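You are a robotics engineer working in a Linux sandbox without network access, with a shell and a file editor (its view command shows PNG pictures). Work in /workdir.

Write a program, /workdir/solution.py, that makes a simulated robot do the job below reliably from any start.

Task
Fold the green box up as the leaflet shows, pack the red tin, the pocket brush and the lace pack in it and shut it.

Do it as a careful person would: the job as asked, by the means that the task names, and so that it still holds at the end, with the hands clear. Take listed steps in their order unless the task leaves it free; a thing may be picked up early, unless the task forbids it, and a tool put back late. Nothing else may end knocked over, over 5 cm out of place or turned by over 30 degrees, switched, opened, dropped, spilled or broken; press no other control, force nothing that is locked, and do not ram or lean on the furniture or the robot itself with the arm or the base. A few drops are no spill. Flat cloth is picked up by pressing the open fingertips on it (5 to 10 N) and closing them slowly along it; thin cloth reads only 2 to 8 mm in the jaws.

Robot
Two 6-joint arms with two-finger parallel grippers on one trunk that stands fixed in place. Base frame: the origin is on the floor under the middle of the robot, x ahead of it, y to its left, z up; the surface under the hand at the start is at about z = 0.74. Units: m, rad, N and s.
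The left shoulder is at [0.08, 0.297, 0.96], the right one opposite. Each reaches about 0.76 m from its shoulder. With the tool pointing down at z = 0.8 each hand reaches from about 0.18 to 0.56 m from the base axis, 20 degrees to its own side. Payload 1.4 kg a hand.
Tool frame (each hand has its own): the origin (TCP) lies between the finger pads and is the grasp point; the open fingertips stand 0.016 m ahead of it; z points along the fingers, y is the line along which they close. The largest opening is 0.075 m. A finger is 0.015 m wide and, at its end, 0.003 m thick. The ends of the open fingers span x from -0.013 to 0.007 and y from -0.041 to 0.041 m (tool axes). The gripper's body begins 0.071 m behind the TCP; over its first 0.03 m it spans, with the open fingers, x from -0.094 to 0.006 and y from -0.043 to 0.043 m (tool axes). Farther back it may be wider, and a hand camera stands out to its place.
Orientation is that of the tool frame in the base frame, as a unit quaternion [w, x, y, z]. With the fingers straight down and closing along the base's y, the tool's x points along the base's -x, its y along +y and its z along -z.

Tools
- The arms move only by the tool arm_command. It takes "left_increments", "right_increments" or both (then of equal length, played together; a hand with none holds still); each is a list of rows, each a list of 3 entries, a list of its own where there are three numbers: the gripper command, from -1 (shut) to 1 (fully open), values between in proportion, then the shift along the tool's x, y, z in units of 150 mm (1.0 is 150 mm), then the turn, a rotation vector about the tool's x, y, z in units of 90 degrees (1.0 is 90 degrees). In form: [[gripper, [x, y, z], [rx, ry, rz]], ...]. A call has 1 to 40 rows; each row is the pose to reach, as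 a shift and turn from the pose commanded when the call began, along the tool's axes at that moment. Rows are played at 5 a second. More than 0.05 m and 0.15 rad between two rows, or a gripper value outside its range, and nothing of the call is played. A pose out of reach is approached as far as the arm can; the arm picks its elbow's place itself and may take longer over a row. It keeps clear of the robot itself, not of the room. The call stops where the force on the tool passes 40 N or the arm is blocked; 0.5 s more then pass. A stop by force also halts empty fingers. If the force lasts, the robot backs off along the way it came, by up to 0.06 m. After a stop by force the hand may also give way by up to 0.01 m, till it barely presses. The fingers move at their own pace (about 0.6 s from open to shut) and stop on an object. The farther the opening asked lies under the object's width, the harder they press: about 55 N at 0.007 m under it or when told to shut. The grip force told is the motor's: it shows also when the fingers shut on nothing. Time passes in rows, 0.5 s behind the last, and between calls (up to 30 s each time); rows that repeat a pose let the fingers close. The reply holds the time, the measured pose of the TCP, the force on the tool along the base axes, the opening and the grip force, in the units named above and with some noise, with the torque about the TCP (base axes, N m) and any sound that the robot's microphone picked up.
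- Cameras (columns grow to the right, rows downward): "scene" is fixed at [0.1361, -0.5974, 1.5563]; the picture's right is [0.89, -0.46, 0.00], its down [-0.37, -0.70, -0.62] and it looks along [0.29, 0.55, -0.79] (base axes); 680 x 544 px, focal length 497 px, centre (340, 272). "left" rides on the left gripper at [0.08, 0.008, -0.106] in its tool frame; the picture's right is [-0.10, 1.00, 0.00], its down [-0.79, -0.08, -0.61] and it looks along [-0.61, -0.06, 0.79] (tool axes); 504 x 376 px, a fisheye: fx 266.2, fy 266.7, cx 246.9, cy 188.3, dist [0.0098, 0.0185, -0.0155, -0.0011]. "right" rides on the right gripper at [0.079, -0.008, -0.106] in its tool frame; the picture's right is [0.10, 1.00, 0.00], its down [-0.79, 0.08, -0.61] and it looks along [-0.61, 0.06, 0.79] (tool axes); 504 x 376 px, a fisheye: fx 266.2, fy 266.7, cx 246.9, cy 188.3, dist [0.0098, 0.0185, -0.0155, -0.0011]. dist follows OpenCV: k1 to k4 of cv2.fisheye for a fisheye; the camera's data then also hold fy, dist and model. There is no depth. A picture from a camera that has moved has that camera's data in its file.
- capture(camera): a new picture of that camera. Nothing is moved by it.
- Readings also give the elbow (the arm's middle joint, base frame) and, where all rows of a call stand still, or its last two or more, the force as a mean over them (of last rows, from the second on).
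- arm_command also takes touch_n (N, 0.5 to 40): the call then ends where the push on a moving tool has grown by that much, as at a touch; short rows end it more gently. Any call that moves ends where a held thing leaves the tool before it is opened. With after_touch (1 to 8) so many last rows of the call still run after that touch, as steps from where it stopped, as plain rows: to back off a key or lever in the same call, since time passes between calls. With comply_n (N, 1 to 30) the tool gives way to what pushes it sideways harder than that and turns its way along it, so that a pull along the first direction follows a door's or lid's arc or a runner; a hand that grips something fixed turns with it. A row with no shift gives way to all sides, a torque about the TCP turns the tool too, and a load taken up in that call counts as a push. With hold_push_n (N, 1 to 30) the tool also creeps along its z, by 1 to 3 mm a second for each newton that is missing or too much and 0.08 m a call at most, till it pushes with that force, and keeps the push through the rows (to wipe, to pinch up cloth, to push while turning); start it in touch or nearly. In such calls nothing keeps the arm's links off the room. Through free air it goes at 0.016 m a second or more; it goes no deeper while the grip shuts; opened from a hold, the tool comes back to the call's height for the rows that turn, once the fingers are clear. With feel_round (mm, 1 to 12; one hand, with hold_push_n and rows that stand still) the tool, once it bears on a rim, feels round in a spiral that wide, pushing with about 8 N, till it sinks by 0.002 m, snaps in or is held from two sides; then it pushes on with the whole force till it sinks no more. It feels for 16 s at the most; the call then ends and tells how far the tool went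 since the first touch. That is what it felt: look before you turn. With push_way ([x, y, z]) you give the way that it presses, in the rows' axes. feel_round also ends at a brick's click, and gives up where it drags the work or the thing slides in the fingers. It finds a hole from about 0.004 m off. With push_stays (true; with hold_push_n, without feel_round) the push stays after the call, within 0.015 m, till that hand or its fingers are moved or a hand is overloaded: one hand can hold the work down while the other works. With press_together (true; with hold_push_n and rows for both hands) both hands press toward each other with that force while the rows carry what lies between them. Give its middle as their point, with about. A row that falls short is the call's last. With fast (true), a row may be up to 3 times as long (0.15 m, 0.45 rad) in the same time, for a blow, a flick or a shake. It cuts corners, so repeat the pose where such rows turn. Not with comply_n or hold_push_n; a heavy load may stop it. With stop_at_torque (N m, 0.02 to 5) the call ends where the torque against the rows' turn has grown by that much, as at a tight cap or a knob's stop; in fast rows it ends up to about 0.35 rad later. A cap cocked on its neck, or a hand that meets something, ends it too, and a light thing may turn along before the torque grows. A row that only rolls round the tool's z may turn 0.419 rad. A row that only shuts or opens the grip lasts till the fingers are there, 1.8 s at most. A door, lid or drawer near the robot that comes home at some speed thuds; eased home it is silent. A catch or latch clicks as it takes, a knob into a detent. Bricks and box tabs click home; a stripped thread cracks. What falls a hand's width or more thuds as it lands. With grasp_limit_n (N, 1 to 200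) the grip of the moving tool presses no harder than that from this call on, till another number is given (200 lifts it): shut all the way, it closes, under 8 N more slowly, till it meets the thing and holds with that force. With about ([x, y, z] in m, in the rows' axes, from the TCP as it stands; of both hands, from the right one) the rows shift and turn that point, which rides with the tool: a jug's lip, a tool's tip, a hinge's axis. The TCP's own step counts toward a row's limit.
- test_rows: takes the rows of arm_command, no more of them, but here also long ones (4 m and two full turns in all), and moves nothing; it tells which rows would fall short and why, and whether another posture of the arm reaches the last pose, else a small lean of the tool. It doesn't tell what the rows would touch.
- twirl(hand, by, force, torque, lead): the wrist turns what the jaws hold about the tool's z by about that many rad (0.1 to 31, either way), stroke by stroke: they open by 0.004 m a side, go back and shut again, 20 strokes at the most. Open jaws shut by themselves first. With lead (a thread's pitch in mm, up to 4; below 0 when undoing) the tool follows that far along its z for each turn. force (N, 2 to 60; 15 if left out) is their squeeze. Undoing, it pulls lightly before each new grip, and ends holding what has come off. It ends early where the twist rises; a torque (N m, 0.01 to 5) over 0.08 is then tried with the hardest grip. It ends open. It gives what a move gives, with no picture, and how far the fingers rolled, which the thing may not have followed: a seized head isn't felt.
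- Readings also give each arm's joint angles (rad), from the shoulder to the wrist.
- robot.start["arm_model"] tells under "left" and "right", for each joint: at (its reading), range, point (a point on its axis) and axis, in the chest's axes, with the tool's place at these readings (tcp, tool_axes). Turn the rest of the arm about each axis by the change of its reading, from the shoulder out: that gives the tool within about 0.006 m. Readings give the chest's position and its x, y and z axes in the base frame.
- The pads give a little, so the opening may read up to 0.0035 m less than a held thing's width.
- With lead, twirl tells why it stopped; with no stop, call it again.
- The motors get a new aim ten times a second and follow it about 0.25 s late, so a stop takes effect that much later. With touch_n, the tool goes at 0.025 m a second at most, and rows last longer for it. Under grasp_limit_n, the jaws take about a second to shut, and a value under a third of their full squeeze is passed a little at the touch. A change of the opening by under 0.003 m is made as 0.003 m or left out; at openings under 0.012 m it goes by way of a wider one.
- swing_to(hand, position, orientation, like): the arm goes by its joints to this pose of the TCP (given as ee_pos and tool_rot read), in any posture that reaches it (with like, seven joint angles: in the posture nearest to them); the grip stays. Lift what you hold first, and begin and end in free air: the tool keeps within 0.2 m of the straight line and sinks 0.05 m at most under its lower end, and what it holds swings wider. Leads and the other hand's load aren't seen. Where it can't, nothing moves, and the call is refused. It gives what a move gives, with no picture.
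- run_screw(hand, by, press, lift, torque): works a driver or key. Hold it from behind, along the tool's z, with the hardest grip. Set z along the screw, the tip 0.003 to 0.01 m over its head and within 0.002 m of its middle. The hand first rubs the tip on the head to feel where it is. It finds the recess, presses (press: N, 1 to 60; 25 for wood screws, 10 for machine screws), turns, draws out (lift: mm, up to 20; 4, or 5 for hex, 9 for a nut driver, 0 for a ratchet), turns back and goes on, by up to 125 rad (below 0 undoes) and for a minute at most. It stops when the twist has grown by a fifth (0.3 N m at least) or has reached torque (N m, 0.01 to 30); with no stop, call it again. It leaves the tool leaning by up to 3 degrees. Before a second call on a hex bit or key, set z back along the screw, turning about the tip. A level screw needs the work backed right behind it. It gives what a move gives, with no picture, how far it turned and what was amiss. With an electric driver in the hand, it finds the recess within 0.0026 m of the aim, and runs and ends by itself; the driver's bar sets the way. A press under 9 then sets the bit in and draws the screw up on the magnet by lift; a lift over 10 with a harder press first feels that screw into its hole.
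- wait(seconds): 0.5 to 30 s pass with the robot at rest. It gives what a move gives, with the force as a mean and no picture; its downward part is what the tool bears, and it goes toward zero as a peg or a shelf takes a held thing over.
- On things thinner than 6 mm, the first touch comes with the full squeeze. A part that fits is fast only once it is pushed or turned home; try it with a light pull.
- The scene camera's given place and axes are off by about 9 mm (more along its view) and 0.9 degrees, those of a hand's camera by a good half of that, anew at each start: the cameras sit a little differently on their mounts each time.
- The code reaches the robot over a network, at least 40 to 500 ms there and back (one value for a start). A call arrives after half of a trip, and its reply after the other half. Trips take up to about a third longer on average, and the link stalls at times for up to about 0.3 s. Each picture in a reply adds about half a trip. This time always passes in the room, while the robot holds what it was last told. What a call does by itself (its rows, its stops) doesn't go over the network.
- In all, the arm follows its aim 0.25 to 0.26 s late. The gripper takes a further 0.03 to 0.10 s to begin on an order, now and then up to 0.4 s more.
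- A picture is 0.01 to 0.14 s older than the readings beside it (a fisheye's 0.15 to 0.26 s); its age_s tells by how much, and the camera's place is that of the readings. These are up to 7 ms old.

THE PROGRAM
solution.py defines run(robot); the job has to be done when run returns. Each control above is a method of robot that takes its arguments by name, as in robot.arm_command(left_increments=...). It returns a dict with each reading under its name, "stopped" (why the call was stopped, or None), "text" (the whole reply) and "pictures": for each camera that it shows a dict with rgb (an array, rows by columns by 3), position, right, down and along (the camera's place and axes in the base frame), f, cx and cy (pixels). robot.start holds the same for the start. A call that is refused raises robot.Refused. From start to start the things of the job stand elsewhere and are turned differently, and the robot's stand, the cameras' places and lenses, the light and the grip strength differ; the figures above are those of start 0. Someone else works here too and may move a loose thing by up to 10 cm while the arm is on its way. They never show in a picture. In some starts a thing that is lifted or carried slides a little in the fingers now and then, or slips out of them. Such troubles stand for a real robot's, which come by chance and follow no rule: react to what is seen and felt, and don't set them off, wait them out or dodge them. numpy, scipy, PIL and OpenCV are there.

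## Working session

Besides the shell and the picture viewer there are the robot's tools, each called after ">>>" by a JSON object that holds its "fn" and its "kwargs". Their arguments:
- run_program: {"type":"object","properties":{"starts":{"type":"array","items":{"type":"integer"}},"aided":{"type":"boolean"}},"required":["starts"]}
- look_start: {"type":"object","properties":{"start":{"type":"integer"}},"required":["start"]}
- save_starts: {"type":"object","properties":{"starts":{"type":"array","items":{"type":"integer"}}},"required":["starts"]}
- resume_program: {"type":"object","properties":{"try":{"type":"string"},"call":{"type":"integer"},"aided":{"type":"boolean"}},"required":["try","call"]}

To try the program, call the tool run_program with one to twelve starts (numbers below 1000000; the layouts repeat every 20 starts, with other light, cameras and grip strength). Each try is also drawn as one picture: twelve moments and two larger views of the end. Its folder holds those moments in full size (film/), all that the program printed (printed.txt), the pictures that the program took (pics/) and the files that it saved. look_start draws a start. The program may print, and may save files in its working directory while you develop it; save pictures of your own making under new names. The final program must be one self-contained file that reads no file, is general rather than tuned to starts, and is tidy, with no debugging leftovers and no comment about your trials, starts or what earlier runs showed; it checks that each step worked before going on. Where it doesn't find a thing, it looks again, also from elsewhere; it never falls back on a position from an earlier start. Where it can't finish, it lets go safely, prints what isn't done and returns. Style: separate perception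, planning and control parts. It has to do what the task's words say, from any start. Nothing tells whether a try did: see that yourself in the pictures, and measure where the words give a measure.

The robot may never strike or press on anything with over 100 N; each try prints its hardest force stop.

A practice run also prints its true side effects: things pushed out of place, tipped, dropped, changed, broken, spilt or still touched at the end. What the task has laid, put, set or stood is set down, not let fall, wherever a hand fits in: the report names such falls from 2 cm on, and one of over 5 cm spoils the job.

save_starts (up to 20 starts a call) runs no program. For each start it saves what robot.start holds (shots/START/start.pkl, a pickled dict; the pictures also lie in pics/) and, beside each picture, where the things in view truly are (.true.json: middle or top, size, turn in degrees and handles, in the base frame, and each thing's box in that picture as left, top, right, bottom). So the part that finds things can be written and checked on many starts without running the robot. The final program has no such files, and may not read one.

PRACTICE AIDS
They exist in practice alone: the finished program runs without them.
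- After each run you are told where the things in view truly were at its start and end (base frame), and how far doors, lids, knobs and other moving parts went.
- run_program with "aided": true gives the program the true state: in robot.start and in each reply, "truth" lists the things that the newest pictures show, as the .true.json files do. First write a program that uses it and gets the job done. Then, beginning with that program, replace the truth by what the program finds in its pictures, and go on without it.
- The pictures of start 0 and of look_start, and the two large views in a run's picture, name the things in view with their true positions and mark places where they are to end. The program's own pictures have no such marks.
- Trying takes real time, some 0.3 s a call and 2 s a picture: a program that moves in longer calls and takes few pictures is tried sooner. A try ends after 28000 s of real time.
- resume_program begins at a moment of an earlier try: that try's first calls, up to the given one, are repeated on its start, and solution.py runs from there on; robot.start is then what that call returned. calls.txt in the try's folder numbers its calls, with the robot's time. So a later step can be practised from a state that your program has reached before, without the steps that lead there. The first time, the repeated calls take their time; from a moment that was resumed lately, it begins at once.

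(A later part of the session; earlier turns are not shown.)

```bash
cd /workdir && cat src/f_folds.py
```

```text
# =============================================================================
# Planning: the strokes that fold a crease
# =============================================================================

KEEP = 0.57  # the share of a held fold that the card keeps
HOOKED = 82  # the front wall stands this steeply only while the inner wall hooks over the ears
CURLED = 70  # the rim and the inner wall together keep this much of a fold only once the rim's crease has given
GOODS_SQUEEZE = 9.0


def polar(radius, degrees):
    return radius * np.array([math.cos(math.radians(degrees)), math.sin(math.radians(degrees))])


def spaced(first, last, step):
    return np.linspace(first, last, max(1, math.ceil(abs(last - first) / step)) + 1)


class Stance:
    """How a hand stands at a crease: spun about its fingers, and tilted along the crease.

    Points are (x, z) in mm in the crease's frame; `lean` turns the hand the way the crease folds.
    """

    def __init__(self, crease, spin, tilt):
        self.crease = crease
        self.R = turn((1, 0, 0), tilt) @ axes_zy(-UP, (1, 0, 0)) @ turn(UP, spin)
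        self.outer = round(self.R[0, 1])
        slope = self.R[2, 0] if abs(tilt) < 60 else 0
        self.corner = TIP[0] if abs(slope) < 0.05 else TIP_CORNERS[int(slope < 0)]

    def way(self, point, lean, gap, finger=0, opening=None, force=(0, 0)):
        """Puts the outer (1) or inner (-1) fingertip, or the middle between them (0), on a point."""
        at = (self.corner, self.outer * finger * gap / 2, 16)
        way = place(self.crease.R @ turn((0, -1, 0), lean) @ self.R, self.crease([point[0] * MM, 0, point[1] * MM]),
                    gap if opening is None else opening, at)
        return way.pushing(self.crease.R @ [force[0], 0, force[1]], at)


def pry(stance, length, angle, top):
    """Lifts a panel off the table: one fingertip presses it by the crease, the other grips its edge."""
    foot, gap = 5.0, length - 5.0

    def held(lean, opening, press):
        point = polar(foot + lean / 12, lean) + polar(1.5, lean + 90)
        return stance.way(point, lean - 3, gap, -1, opening, (0, -press))

    def spread(height, inner=0.0, outer=0.0):
        way = stance.way((foot - 2, height), -2.7, gap + 8, -1, force=(0, -inner))
        return way.pushing(-UP * outer, (stance.corner, stance.outer * (gap + 8) / 2, 16))

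    eased = 0.55 * top + 8
    gripping = held(0, 0, 20).pushing(-UP * 3, (stance.corner, stance.outer * gap / 2, 16))
    return [Stroke([spread(30 + length * math.sin(math.radians(angle))), spread(10)], 10),
            Stroke([spread(1.5), spread(1.5, 20, 3)], 5),
            Stroke([gripping] * 3, 10, hold=0.5, grasp_limit_n=7),
            Stroke([held(2, 0, 21)] * 3, 10, hold=0.5, grasp_limit_n=16),
            Stroke([held(lean, 0, 21) for lean in spaced(2, top, 10)], 6, hold=2.0 if top > 45 else 7.0),
            Stroke([held(eased, 0, 18)], 10),
            Stroke([held(eased, gap + 12, 6), held(eased, gap + 12, 0).backed(25)], 10, grasp_limit_n=200)]


def swing(stance, radius, angle, top, press, hold):
    """Turns a clamped panel about its crease, holds it there, eases it back and lets go."""
    def held(at, gap=0, force=0):
        return stance.way(polar(radius, at), at - 90, gap).pushing(-UP * force)

    rest = max(KEEP * top + 3, min(angle, 80))
    return [Stroke([held(at, 0, press) for at in spaced(angle, top, 12)], 11, hold=hold),
            Stroke([held(at) for at in spaced(top, rest, 12)] + [held(rest, gap) for gap in (12, 20, 28)], 12)]


def raise_and_swing(stance, length, angle, top, press):
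    """Shuts the jaws on a half-raised panel while lifting with its edge, then swings it on to `top`.

    While the panel is low, it rises only by the friction of the inner finger, which bears on it with `press`.
    """
    depth = min(length * math.sin(math.radians(angle)) - 3, 24)

    def closing(at, slack=0.0, force=0.0):
        gap = depth / math.tan(math.radians(at)) + 3 / math.sin(math.radians(at))
        tip = polar(length, at) + [1.5 + slack, -depth]
        return stance.way(tip, 0, min(gap + 2 * slack, 75), 1, force=(0, -force))

    around = closing(angle, 6)
    rising = np.degrees(np.arctan2(depth, spaced(depth / math.tan(math.radians(angle)), 0, 3.5)))
    strokes = [Stroke([around.backed(depth + 15), around], 10),
               Stroke([closing(at, 0, np.interp(at, (30, 70), (press, 3))) for at in rising], 6),
               *swing(stance, length - depth, 90, top, 4, 7.0)]
    return strokes + [Stroke([strokes[-1].ways[-1].backed(depth + 15)], 15)]


def fold_over(stance, length, angle, top, steepest):
    """One fingertip stands on the parent panel while the other closes on a standing panel and presses it far over."""
    foot = min(57, 66 - length * math.cos(math.radians(angle)))
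    stand, flat = np.array([-foot, 2.8]), steepest + 90

    def way(at, slack=0.0, press=1.0):
        late = max(at - flat, 0) / (top - flat)
        if late:
            span = polar(polar(1, flat) @ stand, at) + polar(1.5, at - 90) - stand
            lean, gap = math.degrees(math.atan2(span[1], span[0])), np.linalg.norm(span)
        else:
            lean = np.interp(at, (angle, 105), (4, steepest))
            gap = min((polar(length, at) - stand) @ polar(1, lean) + 1.5 + slack, 75)
        held = stance.way(stand, lean, gap, -1, gap - late * press, press * np.array([-4 * late, -20 + 10 * late]))
        return held.pushing(-UP * 18 * late * press, (stance.corner, stance.outer * gap / 2, 16))

    around, free = way(angle, 12, 0), way(angle, 75, 0)
    return [Stroke([around.backed(length + 12), around.backed(8)], 10), Stroke([around, way(angle, 12)], 5),
            Stroke([way(at) for at in np.r_[spaced(angle, flat, 10), spaced(flat, top, 9)[1:]]], 5, hold=8.0),
            Stroke([way(at, 2, 0.7) for at in spaced(top, 100, 15)[1:]] + [free, free.backed(length + 12)], 10)]


def press_over(stance, length, angle, top):
    """Presses on the edge of a standing panel and walks it over and down."""
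    def on_edge(at, force, above=0.0):
        tip = polar(length, at) + [1.5, 1.5 * abs(math.cos(math.radians(at))) + above]
        return stance.way(tip, 0, 0, force=(-0.25 * force if at < 115 else 0, -force))

    rest = KEEP * top
    return [Stroke([on_edge(angle, 0, 25), on_edge(angle, 0, 5)], 10),
            Stroke([on_edge(angle, 0), on_edge(angle + 2, 5)], 4),
            Stroke([on_edge(at, np.interp(at, (110, 150), (5, 8))) for at in spaced(angle, top, 12)[1:]], 6, hold=9.0,
                   firm=10, settle=1.2),
            Stroke([on_edge(at, 0) for at in spaced(top, rest + 15, 10)] + [on_edge(rest + 15, 0, 25)], 8)]


def ear_radius(stance):
    """How far from its crease an ear is held, so that the slanted edge of the finger stays clear of the side wall."""
    slant = stance.R @ [-1, 0, -1]
    return max(36.0, 21.5 - 22 * slant[2] / abs(slant[1]))


def roll_ear(stance, angle, top):
    """Clamps an upright ear from above and rolls it about its crease."""
    around = stance.way(polar(ear_radius(stance), angle), angle - 90, 30)
    strokes = [Stroke([around.backed(40), around], 10), *swing(stance, ear_radius(stance), angle, top, 2, 6.0)]
    return strokes + [Stroke([strokes[-1].ways[-1].backed(40)], 15)]


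def carry(stance, angle, lean, shift):
    """Clamps a standing wall and slides the whole box by a rigid shift."""
    opening = 28 + 24 * abs(math.cos(math.radians(angle - lean)))
    around = stance.way(polar(46, angle) - polar(12, 90 + lean), lean, opening)
    held = stance.way(polar(34, 90 + lean), lean, 0)
    count = math.ceil(max(np.linalg.norm((shift @ held.pose).minus(held.pose) * [1, 1, 1, 0, 0, 0.3]) / 0.03, 1))
    ways = [Way((held.pose.towards(shift @ held.pose, share)).shifted(UP * MM), 0.0)
            for share in np.arange(count + 1) / count]
    free = around.moved(shift)
    return [Stroke([around.backed(40), around], 10), Stroke([held] * 2, 4), Stroke(ways, 12), Stroke([free] * 2, 4),
            Stroke([free.backed(40)], 12)]


def square(stance, angle):
    """Clamps a wall that leans outward and stands it upright."""
    around = stance.way(polar(46, (angle + 90) / 2) - [0, 12], 0, 40)
    held, free = (stance.way(polar(34, 93), 3, gap) for gap in (0, 28))
    return [Stroke([around.backed(40), around], 10), Stroke([held] * 3, 4, hold=4.0),
            Stroke([free, free, free.backed(40)], 12)]


def on_inner(stance, up, over, down, inset, lean, slack):
    """Puts one fingertip on the inner wall, `inset` mm from its edge, the other `slack` mm off the front wall."""
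    top, slope, across = polar(PANELS["front"].length, up), up + over + down, polar(1, lean)
    edge = top + polar(PANELS["rim"].length, up + over) + polar(PANELS["inner"].length, slope)
    slope = max(slope, 105 + lean)
    inset = min(inset, edge[1] - 2.5) if slope < 90 else inset
    tip = edge - polar(inset, slope) + polar(3, slope - 90) + polar(2.1, lean - 45)
    gap = (top + polar(1.5, up - 90) - tip) @ across + slack
    gap = float(np.clip(min(gap, (tip[1] - 8) / max(-across[1], 0.01)), 0, 75))
    return stance.way(tip, lean, gap, -1).folding({"front": up, "rim": over, "inner": down})


def through(make, stance, *stages):
    """Waypoints made from rows of values, and from those between the rows."""
    columns = np.array(stages, float).T
    return [make(stance, *(np.interp(at, range(len(stages)), column) for column in columns))
            for at in spaced(0, len(stages) - 1, 0.34)]


def raise_front(stance, pried, inset):
    """Raises the front wall by the inner wall's edge, then anew from near the rim, so that the rim's crease gives."""
    rising = through(on_inner, stance, (0, 0, pried, 18, -30, -75), (35, 6, pried + 8, 18, -30, -75),
                     (65, 8, pried + 12, 18, -30, -75), (88, 8, 33, 17, -30, -75))
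    again = through(on_inner, stance, (32, 0, 20, inset, -30, 10), (60, 2, 22, inset, -30, 15),
                    (90, 5, 25, inset, -30, 26))
    breaking = through(on_inner, stance, (90, 15, 36, inset, -30, 26), (90, 50, 42, inset, -30, 22))
    outward = stance.crease.R[:, 0] * MM
    before, off, anew = (Way(way.pose.shifted(outward * 12), way.opening) for way in (rising[0], rising[3], again[0]))
    return [Stroke([before.raised(35), before]), Stroke(rising, 8, hold=3.0, firm=8),
            Stroke(rising[-3:3:-2] + [off, anew]), Stroke(again, 8, firm=8),
            Stroke(breaking, 4, firm=15, settle=1.5, or_past=True)]


def flatten_rim(crease, tilt, angle):
    """Sharpens the rim's crease: the lower finger stands the front wall up, the higher one presses on its ridge."""
    gap, side = 20.5 / abs(math.sin(math.radians(tilt))), np.sign(tilt)
    higher = (0.5, side * gap / 2, 16)

    def way(up, height, off=0.0, force=(0, 0, 0)):
        spread = gap * math.cos(math.radians(tilt))
        R = turn(UP, side * math.degrees(math.asin((12.5 + off) / spread))) @ turn((1, 0, 0), tilt) @ DOWN
        x, z = polar(PANELS["front"].length, up) + [-5, height]
        held = place(crease.R @ R, crease(np.array([x, side * spread, z]) * MM), gap, higher)
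        return held.pushing(crease.R @ force, higher).folding({"front": max(up, angle)})

    before, rising = way(angle - 12, 18), spaced(angle, 90, 8)
    return [Stroke([before.raised(45), before]), Stroke([way(up, 13) for up in rising], 6, firm=6, settle=1.5),
            Stroke([way(90, 6, 0, (-2, 0, 0)), way(90, 6, 0, (-2, 0, -8)), way(90, 6, 8, (-3, 0, -10)),
                    way(91, 2, 10, (-5, 0, -34))], 4, hold=7.0),
            Stroke([way(90, 4, 8)] + [way(up, 14, 8) for up in rising[::-1]] + [before, before.raised(45)])]


def push_front(stance, angle):
    """The outer finger stands up a front wall that has sprung back, the inner one reaching over it."""
    def behind(up, off=0.0):
        tip = polar(PANELS["front"].length, up) - polar(11, max(up, 60)) + polar(2 + off, up - 90)
        return stance.way(tip, -30, 70, 1)

    return [Stroke([behind(angle, 12).backed(35), behind(angle, 12)]),
            Stroke([behind(up) for up in spaced(angle, 90, 10)], 6, firm=6),
            Stroke([stance.way((1.5, 48), lean, gap, 1) for lean, gap in ((-25, 52), (-12, 44), (-4, 42))], 5, firm=6)]


def click_tabs(stance):
    """Squeezes the tabs over the base to their slots, then leans the hand so that its inner finger draws them in."""
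    rolled = {"front": 90, "rim": 90, "inner": 90}

    def pinch(gap):
        return stance.way((0, 18), 2, gap, 1, gap if gap > 10 else 0).folding(rolled)

    def lever(lean, squeeze, press=16):
        gap = (9.8 + 40 * math.sin(math.radians(lean))) / math.cos(math.radians(lean))
        held = stance.way(np.array([1.5, PANELS["front"].length]) + polar(40, lean - 90), lean, gap, 1, 0, (0, -press))
        held.wrench[3:] += stance.crease.R @ [0, -44 * MM * squeeze, 0]
        return held.folding(rolled)

    eased, free = stance.way((-3.4, 19), 0, 25).folding(rolled), stance.way((-6, 22), 0, 75).folding(rolled)
    return [Stroke([pinch(gap) for gap in (19, 15, 9.8, 9.8, 9.8, 9.8)], 5, grasp_limit_n=30),
            Stroke([lever(0, 0), lever(0, 20), lever(3, 30), lever(5, 30), lever(7, 30)], 5, until_click=True),
            Stroke([lever(lean, 45) for lean in (8, 10, 12, 13)], 5, until_click=True, grasp_limit_n=45),
            Stroke([lever(5, 20, 8), eased] + [free] * 3 + [free.backed(70)], 12, grasp_limit_n=200)]


def roll_over(stance, front, curl, inset):
    """Raises the front wall, rolls the inner wall down behind the ears and clicks its tabs home."""
    rolling = through(on_inner, stance, (90, 70, 38, 40, -28, 18), (90, 86, 36, 34, -22, 12), (90, 90, 42, 18, -10, 5),
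                      (90, 90, 50, 14, 2, 0), (90, 90, 62, 14, 2, 0), (90, 88, 74, 14, 2, 0))
    if front >= HOOKED:
        before = on_inner(stance, 90, 90, 42, 18, 0, 8)
        rising, rolling = [Stroke([before.raised(50), before])], rolling[7:]
    elif curl < CURLED or front < 25:
        rising = raise_front(stance, min(curl, 25), inset)
    else:
        rising = push_front(stance, front)
        rolling = through(on_inner, stance, (90, 55, 80, 14, -2, -2), (90, 65, 84, 14, 2, -2), (90, 75, 88, 14, 2, -1))
    return [*rising, Stroke(rolling, 5, firm=10, within=18), *click_tabs(stance)]


def lid_point(back, lid, along, off):
    """A point so many mm along the lid and off its outside, in the frame of the back wall's crease."""
    return polar(PANELS["back"].length, back) + polar(along, back + lid) + polar(off, back + lid - 90)


def flap_point(back, lid, flap, along, off):
    slope = back + lid + flap
    return lid_point(back, lid, PANELS["lid"].length, 0) + polar(along, slope) + polar(off, slope - 90)


def lift_lid(box, along, spin, tilt, top):
    """Starts the back wall's crease: the clamped flap lifts the lid off the table, pulling it straight."""
    back, lid, flap = (box.angles[name] for name in ("back", "lid", "flap"))

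    def held(at, gap=0, pull=0):
        folds = {"back": at, "lid": lid + pull * 3}
        stance = Stance(box.folded(folds).crease("flap", along), spin, tilt)
        return stance.way(polar(26, flap), flap - 90, gap, force=(pull, 0)).folding(folds)

    rest = KEEP * top - 9
    return [Stroke([held(back, 28).backed(40), held(back, 28)], 10), Stroke([held(back)] * 2),
            Stroke([held(at, 0, min(at - back, 16) / 8) for at in spaced(back, top, 8)], 12, hold=5.0),
            Stroke([held(at) for at in spaced(top, rest, 8)] + [held(rest, 32)] * 2 + [held(rest, 32).backed(45)], 14)]


def on_lid(stance, folds, lean, gap, off=0.0, force=0.0):
    """Puts the rear fingertip on the outside of the lid, or its flank under the lid's edge while that is low."""
    edge, slope = lid_point(folds["back"], folds["lid"], PANELS["lid"].length, 0), folds["back"] + folds["lid"]
    slope = max(slope, 106 + lean)
    blunt = 3 * max(1 - gap / 6, 0) * max(math.sin(math.radians(lean - slope + 270)), 0)
    tip = edge - polar(min(48, edge[1] - 18), slope) + polar(3 + blunt + off, slope - 90) + polar(2.1, lean - 135)
    return stance.way(tip, lean, gap, 1, force=polar(force, slope + 105)).folding(folds)


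def raise_back(stance, back, lid, top):
    """Stands the back wall up by pushing on the lid, holds it there and lets it spring back."""
    def way(wall, bend=0.0, off=0.0, force=0.0):
        return on_lid(stance, {"back": wall, "lid": lid + bend}, -50, 0, off, force)

    rest = KEEP * top - 7
    return [Stroke([way(back, 0, 14).backed(50), way(back, 0, 14)], 10),
            Stroke([way(wall, min(wall - back, 12), 0, 2) for wall in spaced(back, top, 9)], 9, hold=7.0, firm=5),
            Stroke([way(wall) for wall in spaced(top, rest, 10)] + [way(rest, 0, 18), way(rest, 0, 18).backed(60)], 14)]


def shut(stance, back, lid, flap):
    """Pushes the lid over with the rear fingertip; the front one folds the flap in behind the rim."""
    def way(wall, cover, lean, gap, off=0.0, force=0.0, tuck=flap):
        return on_lid(stance, {"back": wall, "lid": cover, "flap": tuck}, lean, gap, off, force)

    def tucking(cover, tuck, force):
        reach = lid_point(90, cover, 105, 3) - flap_point(90, cover, tuck, 33, 3)
        lean, gap = math.degrees(math.atan2(reach[1], reach[0])), np.linalg.norm(reach) - 3
        push = polar(force, cover + 255)
        return way(90, cover, lean, gap, 0, 1, tuck).pushing(stance.crease.R @ [push[0], 0, push[1]],
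                                                             (stance.corner, -stance.outer * gap / 2, 16))

    bent = min(lid + (90 - back) / 3, 50)
    before, flush = way(back, lid, -50, 0, 15), way(90, 90, 0, 51, tuck=90)
    rising = [way(wall, np.interp(wall, (back, 90), (lid, bent)), -50, 0, 0, 1.5) for wall in spaced(back, 90, 8)]
    over = [way(90, cover, -48, 0, 0, 2) for cover in spaced(bent, 55, 8)[1:]]
    reaching = [way(90, 55, -42, 72, 0, 2), way(90, 58, -22, 72, 0, 2), tucking(60, flap, 0)]
    retreat = [*reaching[::-1], way(90, 50, -50, 0, 4), *rising[::-1], before]
    return [Stroke([before.backed(50), before], 10), Stroke(rising + over, 8, firm=5), Stroke(reaching, 6, firm=5),
            Stroke([tucking(61, tuck, 5) for tuck in spaced(flap, 114, 11)[1:]], 5, firm=7, retreat=retreat,
                   settle=1.5),
            Stroke([tucking(cover, 114, 5) for cover in spaced(61, 76, 4)[1:]], 5, firm=7, within=7,
                   retreat=[tucking(61, 114, 5)] + retreat),
            Stroke([way(90, 79, 14, 54, 0, 2, 95), way(90, 84, 0, 54, 0, 3, 92)], 5),
            Stroke([flush.pushing(-UP * force) for force in (4, 12)], 5, hold=1.5),
            Stroke([flush, flush.raised(60), flush.raised(140)], 10)]


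def pin(R, point, force, drag, hold):
    """Presses the fingertips on a point of the card, and takes them off again."""
    down = place(R, point, 0)
    approach = [down.raised(12).backed(55), down.raised(8)]
    return [Stroke(approach, 15),
            Stroke([down, down.pushing(-UP * force), down.pushing(drag - UP * force)], 6, hold, within=28),
            Stroke([down] + approach[::-1], 15)]


def grip_on(item, R):
    """The tool pose whose pads lie over the middle of an item, the fingertips just clear of what it rests on."""
    pad, half = np.array([-3, 0, 8]) * MM, item.half[1]
    lowest = min((R @ (np.array([x * MM, y, TIP_AHEAD]) - pad))[2] for x in TIP_CORNERS for y in (-half, half))
    return Pose(item.pose.p + UP * (2.5 * MM - item.half[2] - lowest) - R @ pad, R)


def pick(item, R, slack):
    around = Way(grip_on(item, R), min(2 * (item.half[1] + slack * MM), MAX_GAP))
    held = Way(around.pose, 2 * item.half[1]).pushing(-UP * 1.2)
    return [Stroke([around.backed(20).raised(30), around.backed(20), around, around.pushing(-UP * 1.2)], 8),
            Stroke([held] * 7, carrying=True, grasp_limit_n=GOODS_SQUEEZE),
            Stroke([held.raised(20), held.backed(20).raised(30)], carrying=True)]


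def put(pose, width):
    held, free = Way(pose, width), Way(pose, width + 10 * MM)
    return [Stroke([held.backed(40).raised(45), held.backed(20).raised(10), held.raised(8)], carrying=True),
            Stroke([held, held.pushing(-UP * 2)], 4, carrying=True), Stroke([free] * 4, grasp_limit_n=200),
            Stroke([free.backed(20), free.backed(40).raised(45)], 10)]


def rake(item, way, distance, tilt, spin):
    """Draws an item some way nearer with the fingertips hooked behind it."""
    R = axes_zx(-UP - way * math.tan(math.radians(tilt)), way) @ turn(UP, spin)
    corner, hook = (TIP_CORNERS[1], 0, 16) if spin == 0 else TIP, 8 * MM
    behind = abs(way @ item.pose.R[:, :2]) @ item.half[:2] + hook * math.tan(math.radians(tilt + (spin != 0) * 12))
    first, last = (place(R, item.pose.p + way * (along - behind) + UP * (item.half[2] - hook), 0, corner)
                   for along in (-8 * MM, distance))
    return [Stroke([first.raised(25).backed(15), first.raised(14), first], 8), Stroke([last], 6),
            Stroke([last.raised(14), last.raised(25).backed(15)], 8)]
```

```bash
cd /workdir && cat src/i_job.py
```

```text
# =============================================================================
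# The job
# =============================================================================

# Where the box is best worked on (x, y, yaw) with its lid to the right; turned or mirrored if the lid lies to the left.
WALL_STATION, FRONT_STATION, LID_STATION = (0.378, -0.215, 195), (0.37, -0.08, 170), (0.39, -0.10, 178)
GOODS_SPOTS = [np.array([x, y, TABLE_Z])
               for x, y in ((0.5, 0.25), (0.33, 0.35), (0.35, 0.1), (0.6, 0.05), (0.45, -0.4))]
BOX_SPOTS = [np.array([x, y, TABLE_Z]) for x, y in ((0.42, -0.4), (0.45, -0.15), (0.42, 0.15))]
# What a lid that was nearly shut and a front wall that was nearly rolled spring back to.
SPRUNG = {"lid": [{"back": 50, "lid": 42}],
          "front": [{"front": 51, "rim": rim, "inner": inner} for rim, inner in ((1, 17), (45, 38), (38, 70))]}
COMFORT = 0.5  # a plan worth less than this is a reason to slide the box to a better place
SLANT_SHORTFALL = 8 * MM  # a slanted hand comes down short of an item by this times the sine of its slant


class Job:
    def __init__(self, robot):
        self.arms = Arms(robot)
        self.cameras, self.planner = Cameras(self.arms), Planner(self.arms)
        self.parked = {hand: parking(hand, robot.start["pictures"]["scene"]["position"]) for hand in HANDS}
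        self.station, self.board, self.locked, self.doubted, self.slips = WALL_STATION, None, [], Pose(), 0

    @property
    def box(self):
        return self.planner.box

    # ----- moving about

    def go(self, hand, way, margin=0.015):
        for _ in range(3):
            if not self.arms.travel(hand, self.planner.transit(hand, way, margin)):
                return
        raise Failure("the %s hand's way is blocked" % hand)

    def park(self, *hands):
        for hand in hands:
            if np.linalg.norm(self.arms.pose(hand).p - self.parked[hand].p) > 0.04:
                self.go(hand, Way(self.parked[hand], MAX_GAP))

    def look_from(self, hand, target, bearing, **stance):
        way = self.planner.viewpoint(hand, target, bearing, **stance)
        if way is None:
            return []
        self.park(other(hand))
        return [] if self.arms.travel(hand, self.planner.transit(hand, way, 0.028)) else [self.cameras.look(hand)]

    def look_at(self, spot, aside=0.0):
        hand = nearer_hand(spot)
        return self.look_from(hand, spot, bearing_of(spot - ARM_BASE[hand]) + aside)

    # ----- finding things

    def survey(self):
        """Finds the blank, calibrates both arms and the scene camera on it, and maps what stands near."""
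        first = [self.cameras.view(name, picture) for name, picture in self.arms.robot.start["pictures"].items()]
        self.planner.set_box(search_blank(first) or Box(Pose()))
        if not any(self.measure_blank(earlier) for earlier in (first, [], [])) and self.cameras.scene is None:
            raise Failure("the flat box cannot be made out")
        self.check_board()

    def find_blank(self, scene, earlier):
        """A coarse pose of the blank from the scene picture, or if need be from the hands' pictures too."""
        blank = search_blank([scene]) or search_blank([scene] + earlier)
        return blank or search_blank([scene] + [view for spot in BOX_SPOTS for view in self.look_at(spot)])

    def overview(self):
        self.park(*HANDS)
        return self.cameras.look("scene")

    def measure_blank(self, earlier):
        """One round of the survey. Returns False if the blank was not seen well or did not lie still."""
        self.cameras.scene = None
        scene = self.overview()
        blank = self.find_blank(scene, earlier)
        if blank is None:
            return False
        self.planner.set_box(blank)
        self.map_table(earlier + [scene])
        views = [view for hand in HANDS for view in self.circle(hand)]
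        again = self.overview()
        self.cameras.learn_tints(views + [scene, again])
        calibrated = calibrate(views, blank)
        if calibrated is None:
            return False
        self.arms.recalibrate(calibrated[0])
        self.planner.set_box(calibrated[1])
        self.cameras.scene = Fit([scene], self.box, 1e-5, reaches=(24, 16, 10, 6, 4, 3)).views[0].pose
        for view in views + [scene]:
            self.cameras.place(view)
        self.map_table([scene] + views)
        return not stirred(scene, again)

    def circle(self, hand):
        """Pictures of the blank in many postures of one arm."""
        base, views = ARM_BASE[hand], []
        spots = sorted((self.box.at(0, y, 0) for y in (-110, 0, 130, 220)),
                       key=lambda spot: np.linalg.norm(spot - base))
        for k, (roll, lean, pitch, distance) in enumerate(((-80, -15, 0, 0.27), (-70, 12, 15, 0.22), (0, 20, 20, 0.3),
                                                           (5, -15, 0, 0.23), (75, -20, 10, 0.3), (80, 15, 0, 0.24))):
            for spot in spots[k % 3::-1]:
                seen = self.look_from(hand, spot, bearing_of(spot - base) + roll, lean=lean, pitch=pitch,
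                                      distance=distance)
                views += seen
                if seen:
                    break
        return views

    def map_table(self, views):
        self.map_board(views)
        leaflet = find_leaflet(views)
        if leaflet:
            middle = leaflet @ Pose((0.045, 0, LEAFLET[1] / 2 - 0.03))
            self.planner.slabs["leaflet"] = Slab(middle, (0.1, *(LEAFLET + [0.02, 0.08])))

    def map_board(self, views):
        board = find_board(views)
        if board:
            self.board = board
            self.planner.slabs["board"] = Slab(board.shifted(-UP * BOARD[2] / 2), BOARD + [0, BOARD_LABEL, 0])
            self.planner.slabs["goods"] = Slab(board.shifted(UP * 0.011), (0.095, 0.25, 0.022))
        return board

    def check_board(self):
        """Takes a near look at the goods' board, searching the table for it if need be."""
        for spot in ([self.board.p] if self.board else []) + GOODS_SPOTS:
            views = self.look_at(spot, -25)
            if self.map_board(views):
                self.map_board(views + self.look_at(self.board.p, 25))
                return
        raise Failure("the goods are nowhere to be seen")

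    def observe(self, hand, worked, *outcomes):
        """Looks at the box from two sides, and from more if need be, until its model fits the pictures.

        If it may have been moved or have sprung open, a first look is taken before the hand moves.
        """
        guesses, views, fit = [*outcomes, self.box], [], None
        sprung = [self.box.folded(folds) for folds in SPRUNG.get(worked[0], ())]
        if sprung or not outcomes:
            glances = [self.cameras.look(eye) for eye in (hand, "scene")]
            guesses.insert(0, track(glances, guesses + sprung, worked, self.locked).box)
        self.planner.set_box(*guesses)
        ahead = wrap(2 * self.box.pose.yaw()) / 2
        nearer = math.copysign(70, wrap(self.arms.pose(hand).yaw() + 180 - ahead))
        for eye, aside in itertools.product((hand, other(hand)), (nearer, -nearer, 0)):
            along = self.box.pose.inverse()(self.box.crease(worked[0]).p)[1] / MM
            seen = self.look_from(eye, self.box.at(0, 0.85 * along, 20) + turn(UP, ahead)[:, 0] * 0.035, ahead + aside)
            views += seen + ([self.cameras.look("scene")] if seen and not views else [])
            if seen and len(views) > 2:
                fit = track(views, guesses + sprung, worked, self.locked)
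                sure = fit.doubt.get(worked[0], 0) < 2 and max(fit.doubt.values(), default=0) < 6
                if fit.sound and (sure or len(views) > 4):
                    break
                self.planner.set_box(fit.box, *guesses)
        if not fit or not fit.sound:
            raise Failure("the box cannot be made out")
        self.planner.set_box(fit.box)

    def drift(self, hand):
        """The small shift from the model to the box as a hand sees it from close by, or None if it has been moved."""
        loose = {name: 1.5 for name in HINGES if abs(self.box.angles[name]) > 8}
        views, tool = [self.cameras.look(hand)], self.arms.pose(hand)
        near = Fit(views, self.box, 0.004, loose, (12, 8, 5, 3))
        far = Fit(views, self.box, 0.008, loose, (22, 16, 12, 8, 5, 3))
        fit = far if far.share > max(0.8, near.share + 0.15) else near
        shift, limit = fit.box.pose @ self.box.pose.inverse(), 14 if fit.share > 0.8 else 7.5
        if fit.matched > 0.45 * fit.expected - 3 and tool.apart(shift @ tool, 0.05) < limit * MM:
            return shift
        checked, self.doubted = self.doubted.apart(self.box.pose) < 5 * MM, self.box.pose
        return Pose() if checked else None

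    def find(self, name):
        """Looks for an item, first where it should be, and notes all the goods in sight."""
        slabs = self.planner.slabs
        spots = [slabs[name].pose.p if name in slabs else self.board.p, *np.linspace(self.box.pose.p, self.board.p, 3)]
        for aside, spot in [*itertools.product((0, 70, -70), spots), *itertools.product((0,), GOODS_SPOTS)]:
            for view in self.look_at(spot, aside):
                found = {each: find_item(view, each, spot, self.box, self.board) for each in GOODS}
                slabs.update({each: Slab(pose, GOODS[each]) for each, pose in found.items() if pose})
                if found[name]:
                    return
        raise Failure("the %s is nowhere to be seen" % name)

    def item_drift(self, hand, name):
        """The shift from an item's model to the item as a hand sees it from close by, or None if it is gone."""
        model = self.planner.slabs[name].pose
        seen = find_item(self.cameras.look(hand), name, model.p, self.box, self.board, model)
        if seen is None:
            return None
        shortfall = self.arms.pose(hand).R[:, 2] * [1, 1, 0] * SLANT_SHORTFALL
        seen = Pose(seen.p + shortfall, turn(UP, wrap(2 * (seen.yaw() - model.yaw())) / 2) @ model.R)
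        self.planner.slabs[name] = Slab(seen, GOODS[name])
        return seen @ model.inverse() if seen.apart(model, 0.04) < 25 * MM else None

    # ----- doing one step

    def approach(self, hand, strokes, margin=0.015):
        """Takes a hand to where some strokes begin and fits them to the box as seen from there; None if it is gone."""
        self.go(hand, strokes[0].ways[0], margin)
        shift = self.drift(hand)
        return shift and [stroke.moved(shift) for stroke in strokes]

    def perform(self, plan):
        """Carries out a plan. Returns False if the box was no longer where the plan has it."""
        hand, helper = plan.hand, other(plan.hand)
        self.park(hand if plan.pin else helper)
        pin = self.approach(helper, plan.pin) if plan.pin else []
        if pin is None:
            return False
        pinned = pin and plan.option.pins.during.stop or len(plan.strokes)
        halted = bool(self.arms.play(helper, pin[:2]))
        slipped = halted and self.arms.pose(helper).apart(pin[1].ways[-1].pose, 0) > 5 * MM
        self.slips += slipped
        strokes = None if slipped else self.approach(hand, plan.strokes)
        stopped = strokes and self.arms.play(hand, strokes[:pinned])
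        if stopped:
            self.arms.let_go(hand)
        self.arms.play(helper, pin[2:])
        if strokes and not stopped and self.arms.play(hand, strokes[pinned:]):
            self.arms.let_go(hand)
        return bool(strokes)

    def attempt(self, plan, worked, outcome):
        """Carries out a plan and looks at what came of it."""
        performed = self.perform(plan)
        self.observe(plan.hand, worked, *[outcome] * performed)
        return performed

    def slide(self, goal):
        """Slides the box to a pose by one of its standing sides, in stages if need be."""
        for _ in range(5):
            if goal.apart(self.box.pose) < 0.014:
                return
            stages = [self.box.pose.towards(goal, share) for share in (1.0, 0.6, 0.35, 0.2)]
            plans = ((stage, self.planner.plan(drag_action(self.box, stage), least))
                     for least in (0.5, 0.2) for stage in stages)
            stage, plan = next((found for found in plans if found[1]), (None, None))
            if plan is None:
                return
            self.attempt(plan, SIDES, Box(stage, self.box.angles))

    def station_pose(self):
        x, y, yaw = self.station
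        if self.box.pose.R[0, 0] > 0:
            y, yaw = (y, yaw - 180) if self.station == WALL_STATION else (-y, 180 - yaw)
        return Pose.planar(x, y, TABLE_Z, yaw)

    def move_to(self, station):
        self.station = station
        self.slide(next(self.planner.places(self.station_pose()), self.box.pose))

    def prepare(self, make, avoid=()):
        """Plans an action, first sliding the box to a better place for it if that is needed and possible."""
        def fresh():
            action = make(self.box)
            for index in avoid:
                action.options[index % len(action.options)].penalty += 0.3
            return action

        for _ in range(2):
            action = fresh()
            plan = self.planner.plan(action, 0.05)
            best, goal = plan.worth + 0.1 if plan else -np.inf, None
            if best >= COMFORT + 0.1 or not handles(self.box):
                break
            for pose in itertools.islice(self.planner.places(self.station_pose()), 500):
                there = self.planner.plan(action, max(best, 0.2), pose, enough=0.85)
                if there and there.worth > best:
                    best, goal = there.worth, pose
                if best >= COMFORT + 0.2:
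                    break
            if goal is None:
                break
            self.slide(goal)
        else:
            plan = self.planner.plan(fresh(), 0.05)
        if plan is None:
            raise Failure("neither hand can reach to %s" % action.name)
        return plan

    def work(self, what, done, make, hinges, tries=7):
        """Repeats an action, differently if it did not help, until it has had its effect."""
        failed = {}
        for _ in range(tries):
            if done():
                return
            before = self.box.angles[hinges[0]]
            plan = self.prepare(make, failed.get(make(self.box).name, ()))
            if self.attempt(plan, hinges, self.box.folded(plan.outcome)) and self.box.angles[hinges[0]] < before + 4:
                failed.setdefault(plan.action.name, []).append(plan.action.options.index(plan.option))
        if not done():
            raise Failure("%s: it stands at %.0f degrees" % (what, self.box.angles[hinges[0]]))

    def crease(self, name, least):
        self.work("folding the " + title(name), lambda: self.box.angles[name] >= least,
                  lambda box: crease_action(box, name), family(name), 10)

    # ----- the steps

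    def raise_sides(self):
        def ease(name):
            plan = self.planner.plan(crease_action(self.box, name))
            return plan.worth if plan else -1

        first, second = sorted(SIDES, key=ease, reverse=True)
        self.crease(first, 56)
        self.move_to(WALL_STATION)
        self.crease(second, 86)
        self.crease(first, 86)

    def turn_in(self, ears, least):
        for name in ears:
            self.work("turning in the " + title(name), lambda: self.box.angles[name] >= least,
                      lambda box: ear_action(box, name), [name, PANELS[name].parent])

    def turn_ears(self):
        self.turn_in(BACK_EARS + FRONT_EARS, 83)
        self.turn_in(FRONT_EARS, 79)

    def square_sides(self):
        """The ear of a side that leans outward stands too high for the rim to fold over it."""
        for name in SIDES:
            with contextlib.suppress(Failure):
                self.work("squaring the side", lambda: self.box.angles[name] >= 85,
                          lambda box: square_action(box, name), family(name), 2)

    def hook_front(self):
        """Rolls the front wall over the ears. A rim's crease that lags behind is sharpened first."""
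        for count in range(6):
            if self.box.angles["front"] >= HOOKED:
                return
            self.square_sides()
            if self.box.angles["front"] >= 25 and curl(self.box) >= (100 if count < 2 else CURLED):
                self.attempt(self.prepare(flatten_action), FRONT, self.box)
            plan = self.prepare(lambda box: roll_action(box, count))
            self.attempt(plan, FRONT, self.box.folded(plan.outcome))
        if self.box.angles["front"] < HOOKED:
            raise Failure("the front wall does not stay up")

    def roll_front(self):
        self.crease("inner", 14)
        self.station, self.arms.clicks = FRONT_STATION, 0
        for force in (21, 26, 30, 30):
            self.hook_front()
            seated = self.attempt(self.prepare(lambda box: seat_action(box, force)), FRONT, self.box)
            if seated and self.box.angles["front"] >= HOOKED:
                if self.arms.clicks >= 2:
                    break
                self.attempt(self.prepare(roll_action), FRONT, self.box)
        self.hook_front()
        if self.arms.clicks < 2:
            print("The front wall's tabs were not heard to click home.")
        self.locked = FRONT + SIDES
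        self.planner.set_box(self.box.folded(dict.fromkeys(self.locked, 90)))

    def crease_lid(self):
        self.move_to(LID_STATION)
        self.crease("flap", 62)
        for name in WINGS:
            self.crease(name, 88)

    def raise_back(self):
        self.turn_in(BACK_EARS, 79)
        self.work("lifting the lid", lambda: self.box.angles["back"] >= 11, lift_action, LID[:3] + BACK_EARS)
        self.work("raising the back wall", lambda: self.box.angles["back"] >= 30, raise_action, LID[:3] + BACK_EARS)

    def pack(self):
        self.check_board()
        del self.planner.slabs["goods"]
        for name in GOODS:
            with contextlib.suppress(Failure):
                self.pack_item(name)
        for name in GOODS:
            if name not in self.planner.slabs or not self.packed(name):
                self.pack_item(name)

    def packed(self, name, slack=0.0):
        """Whether an item lies in the box, clear of where the wings and the flap go in."""
        pose, half = self.box.pose.inverse() @ self.planner.slabs[name].pose, GOODS[name][:2] / 2
        extent = half if name == "red tin" else abs(pose.R[:2, :2]) @ half
        wing = WINGS[int(pose.p[0] < 0)]
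        room = np.clip(84 + polar(PANELS[wing].length, self.box.angles[wing])[0], 78, 83)
        return np.all(abs(pose.p[:2] - [0, 5 * MM]) + extent < np.array([room, 72]) * MM + slack)

    def make_way(self, name):
        """Slides the box to where an item can be both taken and put into it. Returns whether there is such a place."""
        for pose in itertools.islice(self.planner.places(self.station_pose()), 0, 1200, 8):
            if plan_transfer(self.planner.with_box(Box(pose, self.box.angles)), name, 0.25)[1]:
                self.slide(pose)
                return True
        return False

    def pack_item(self, name):
        self.find(name)
        for _ in range(8):
            if self.packed(name):
                return
            worth, taking, grip = plan_transfer(self.planner, name, -0.3)
            if taking is None and self.packed(name, 15 * MM):
                return
            raking = worth < 0.15 and self.planner.plan(rake_action(self.planner.slabs, name), 0.05)
            if worth < 0.15 and not raking:
                if self.make_way(name):
                    continue
                raking = self.planner.plan(rake_action(self.planner.slabs, name, 20 * MM), 0.05)
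            if not raking and not taking:
                raise Failure("the %s is out of reach" % name)
            self.transfer(name, raking or taking, None if raking else grip)
        if not self.packed(name):
            raise Failure("the %s does not get into the box" % name)

    def transfer(self, name, taking, grip):
        """Takes an item into the box, or without a grip only rakes it nearer, and looks where it then lies."""
        hand = taking.hand
        self.park(other(hand))
        self.go(hand, taking.strokes[0].ways[0])
        shift = self.item_drift(hand, name)
        if shift:
            if self.planner.rate(hand, taking.strokes, taking.action.touched, shift=shift) < 0:
                return
            stopped = self.arms.play(hand, [stroke.moved(shift) for stroke in taking.strokes])
            if stopped or grip and not self.set_down(hand, name, grip):
                self.arms.let_go(hand)
        self.find(name)

    def set_down(self, hand, name, grip):
        """Sets a held item down in the box, or else back where it lay. Returns False on a slip or a stop."""
        origin = self.planner.slabs.pop(name).pose
        for _ in range(3):
            setting = self.arms.holding(hand) and self.planner.plan(put_action(self.box, name, hand, grip), -0.2)
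            strokes = setting and self.approach(hand, setting.strokes, 0.04)
            if strokes or not setting:
                break
            self.observe(hand, LID[:3])
        if not self.arms.holding(hand):
            return False
        if not strokes:
            strokes = put(origin @ grip.inverse(), GOODS[name][1])
            self.go(hand, strokes[0].ways[0], 0.04)
        self.planner.slabs[name] = Slab(strokes[1].ways[0].pose @ grip, GOODS[name])
        return not self.arms.play(hand, strokes)

    def shut(self):
        for name in GOODS:
            self.planner.slabs.pop(name, None)
        self.slips = 0
        self.work("shutting the lid", lambda: self.box.angles["lid"] + self.box.angles["back"] > 174,
                  lambda box: shut_action(box, self.slips), ["lid", "back", "flap"])


def run(robot):
    job = Job(robot)
    steps = [("finding the box", job.survey), ("sides up", job.raise_sides), ("ears in", job.turn_ears),
             ("front wall", job.roll_front), ("flap and wings", job.crease_lid), ("back wall", job.raise_back),
             ("packing", job.pack), ("shutting", job.shut)]
    for count, (_, step) in enumerate(steps):
        try:
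            step()
        except (Failure, robot.Refused) as trouble:
            print("Stopped: %s. Not done: %s." % (trouble, ", ".join(name for name, _ in steps[count:])))
            break
    for hand in HANDS:
        try:
            job.park(hand)
        except (Failure, robot.Refused) as trouble:
            print("The %s hand could not be taken back: %s." % (hand, trouble))
```

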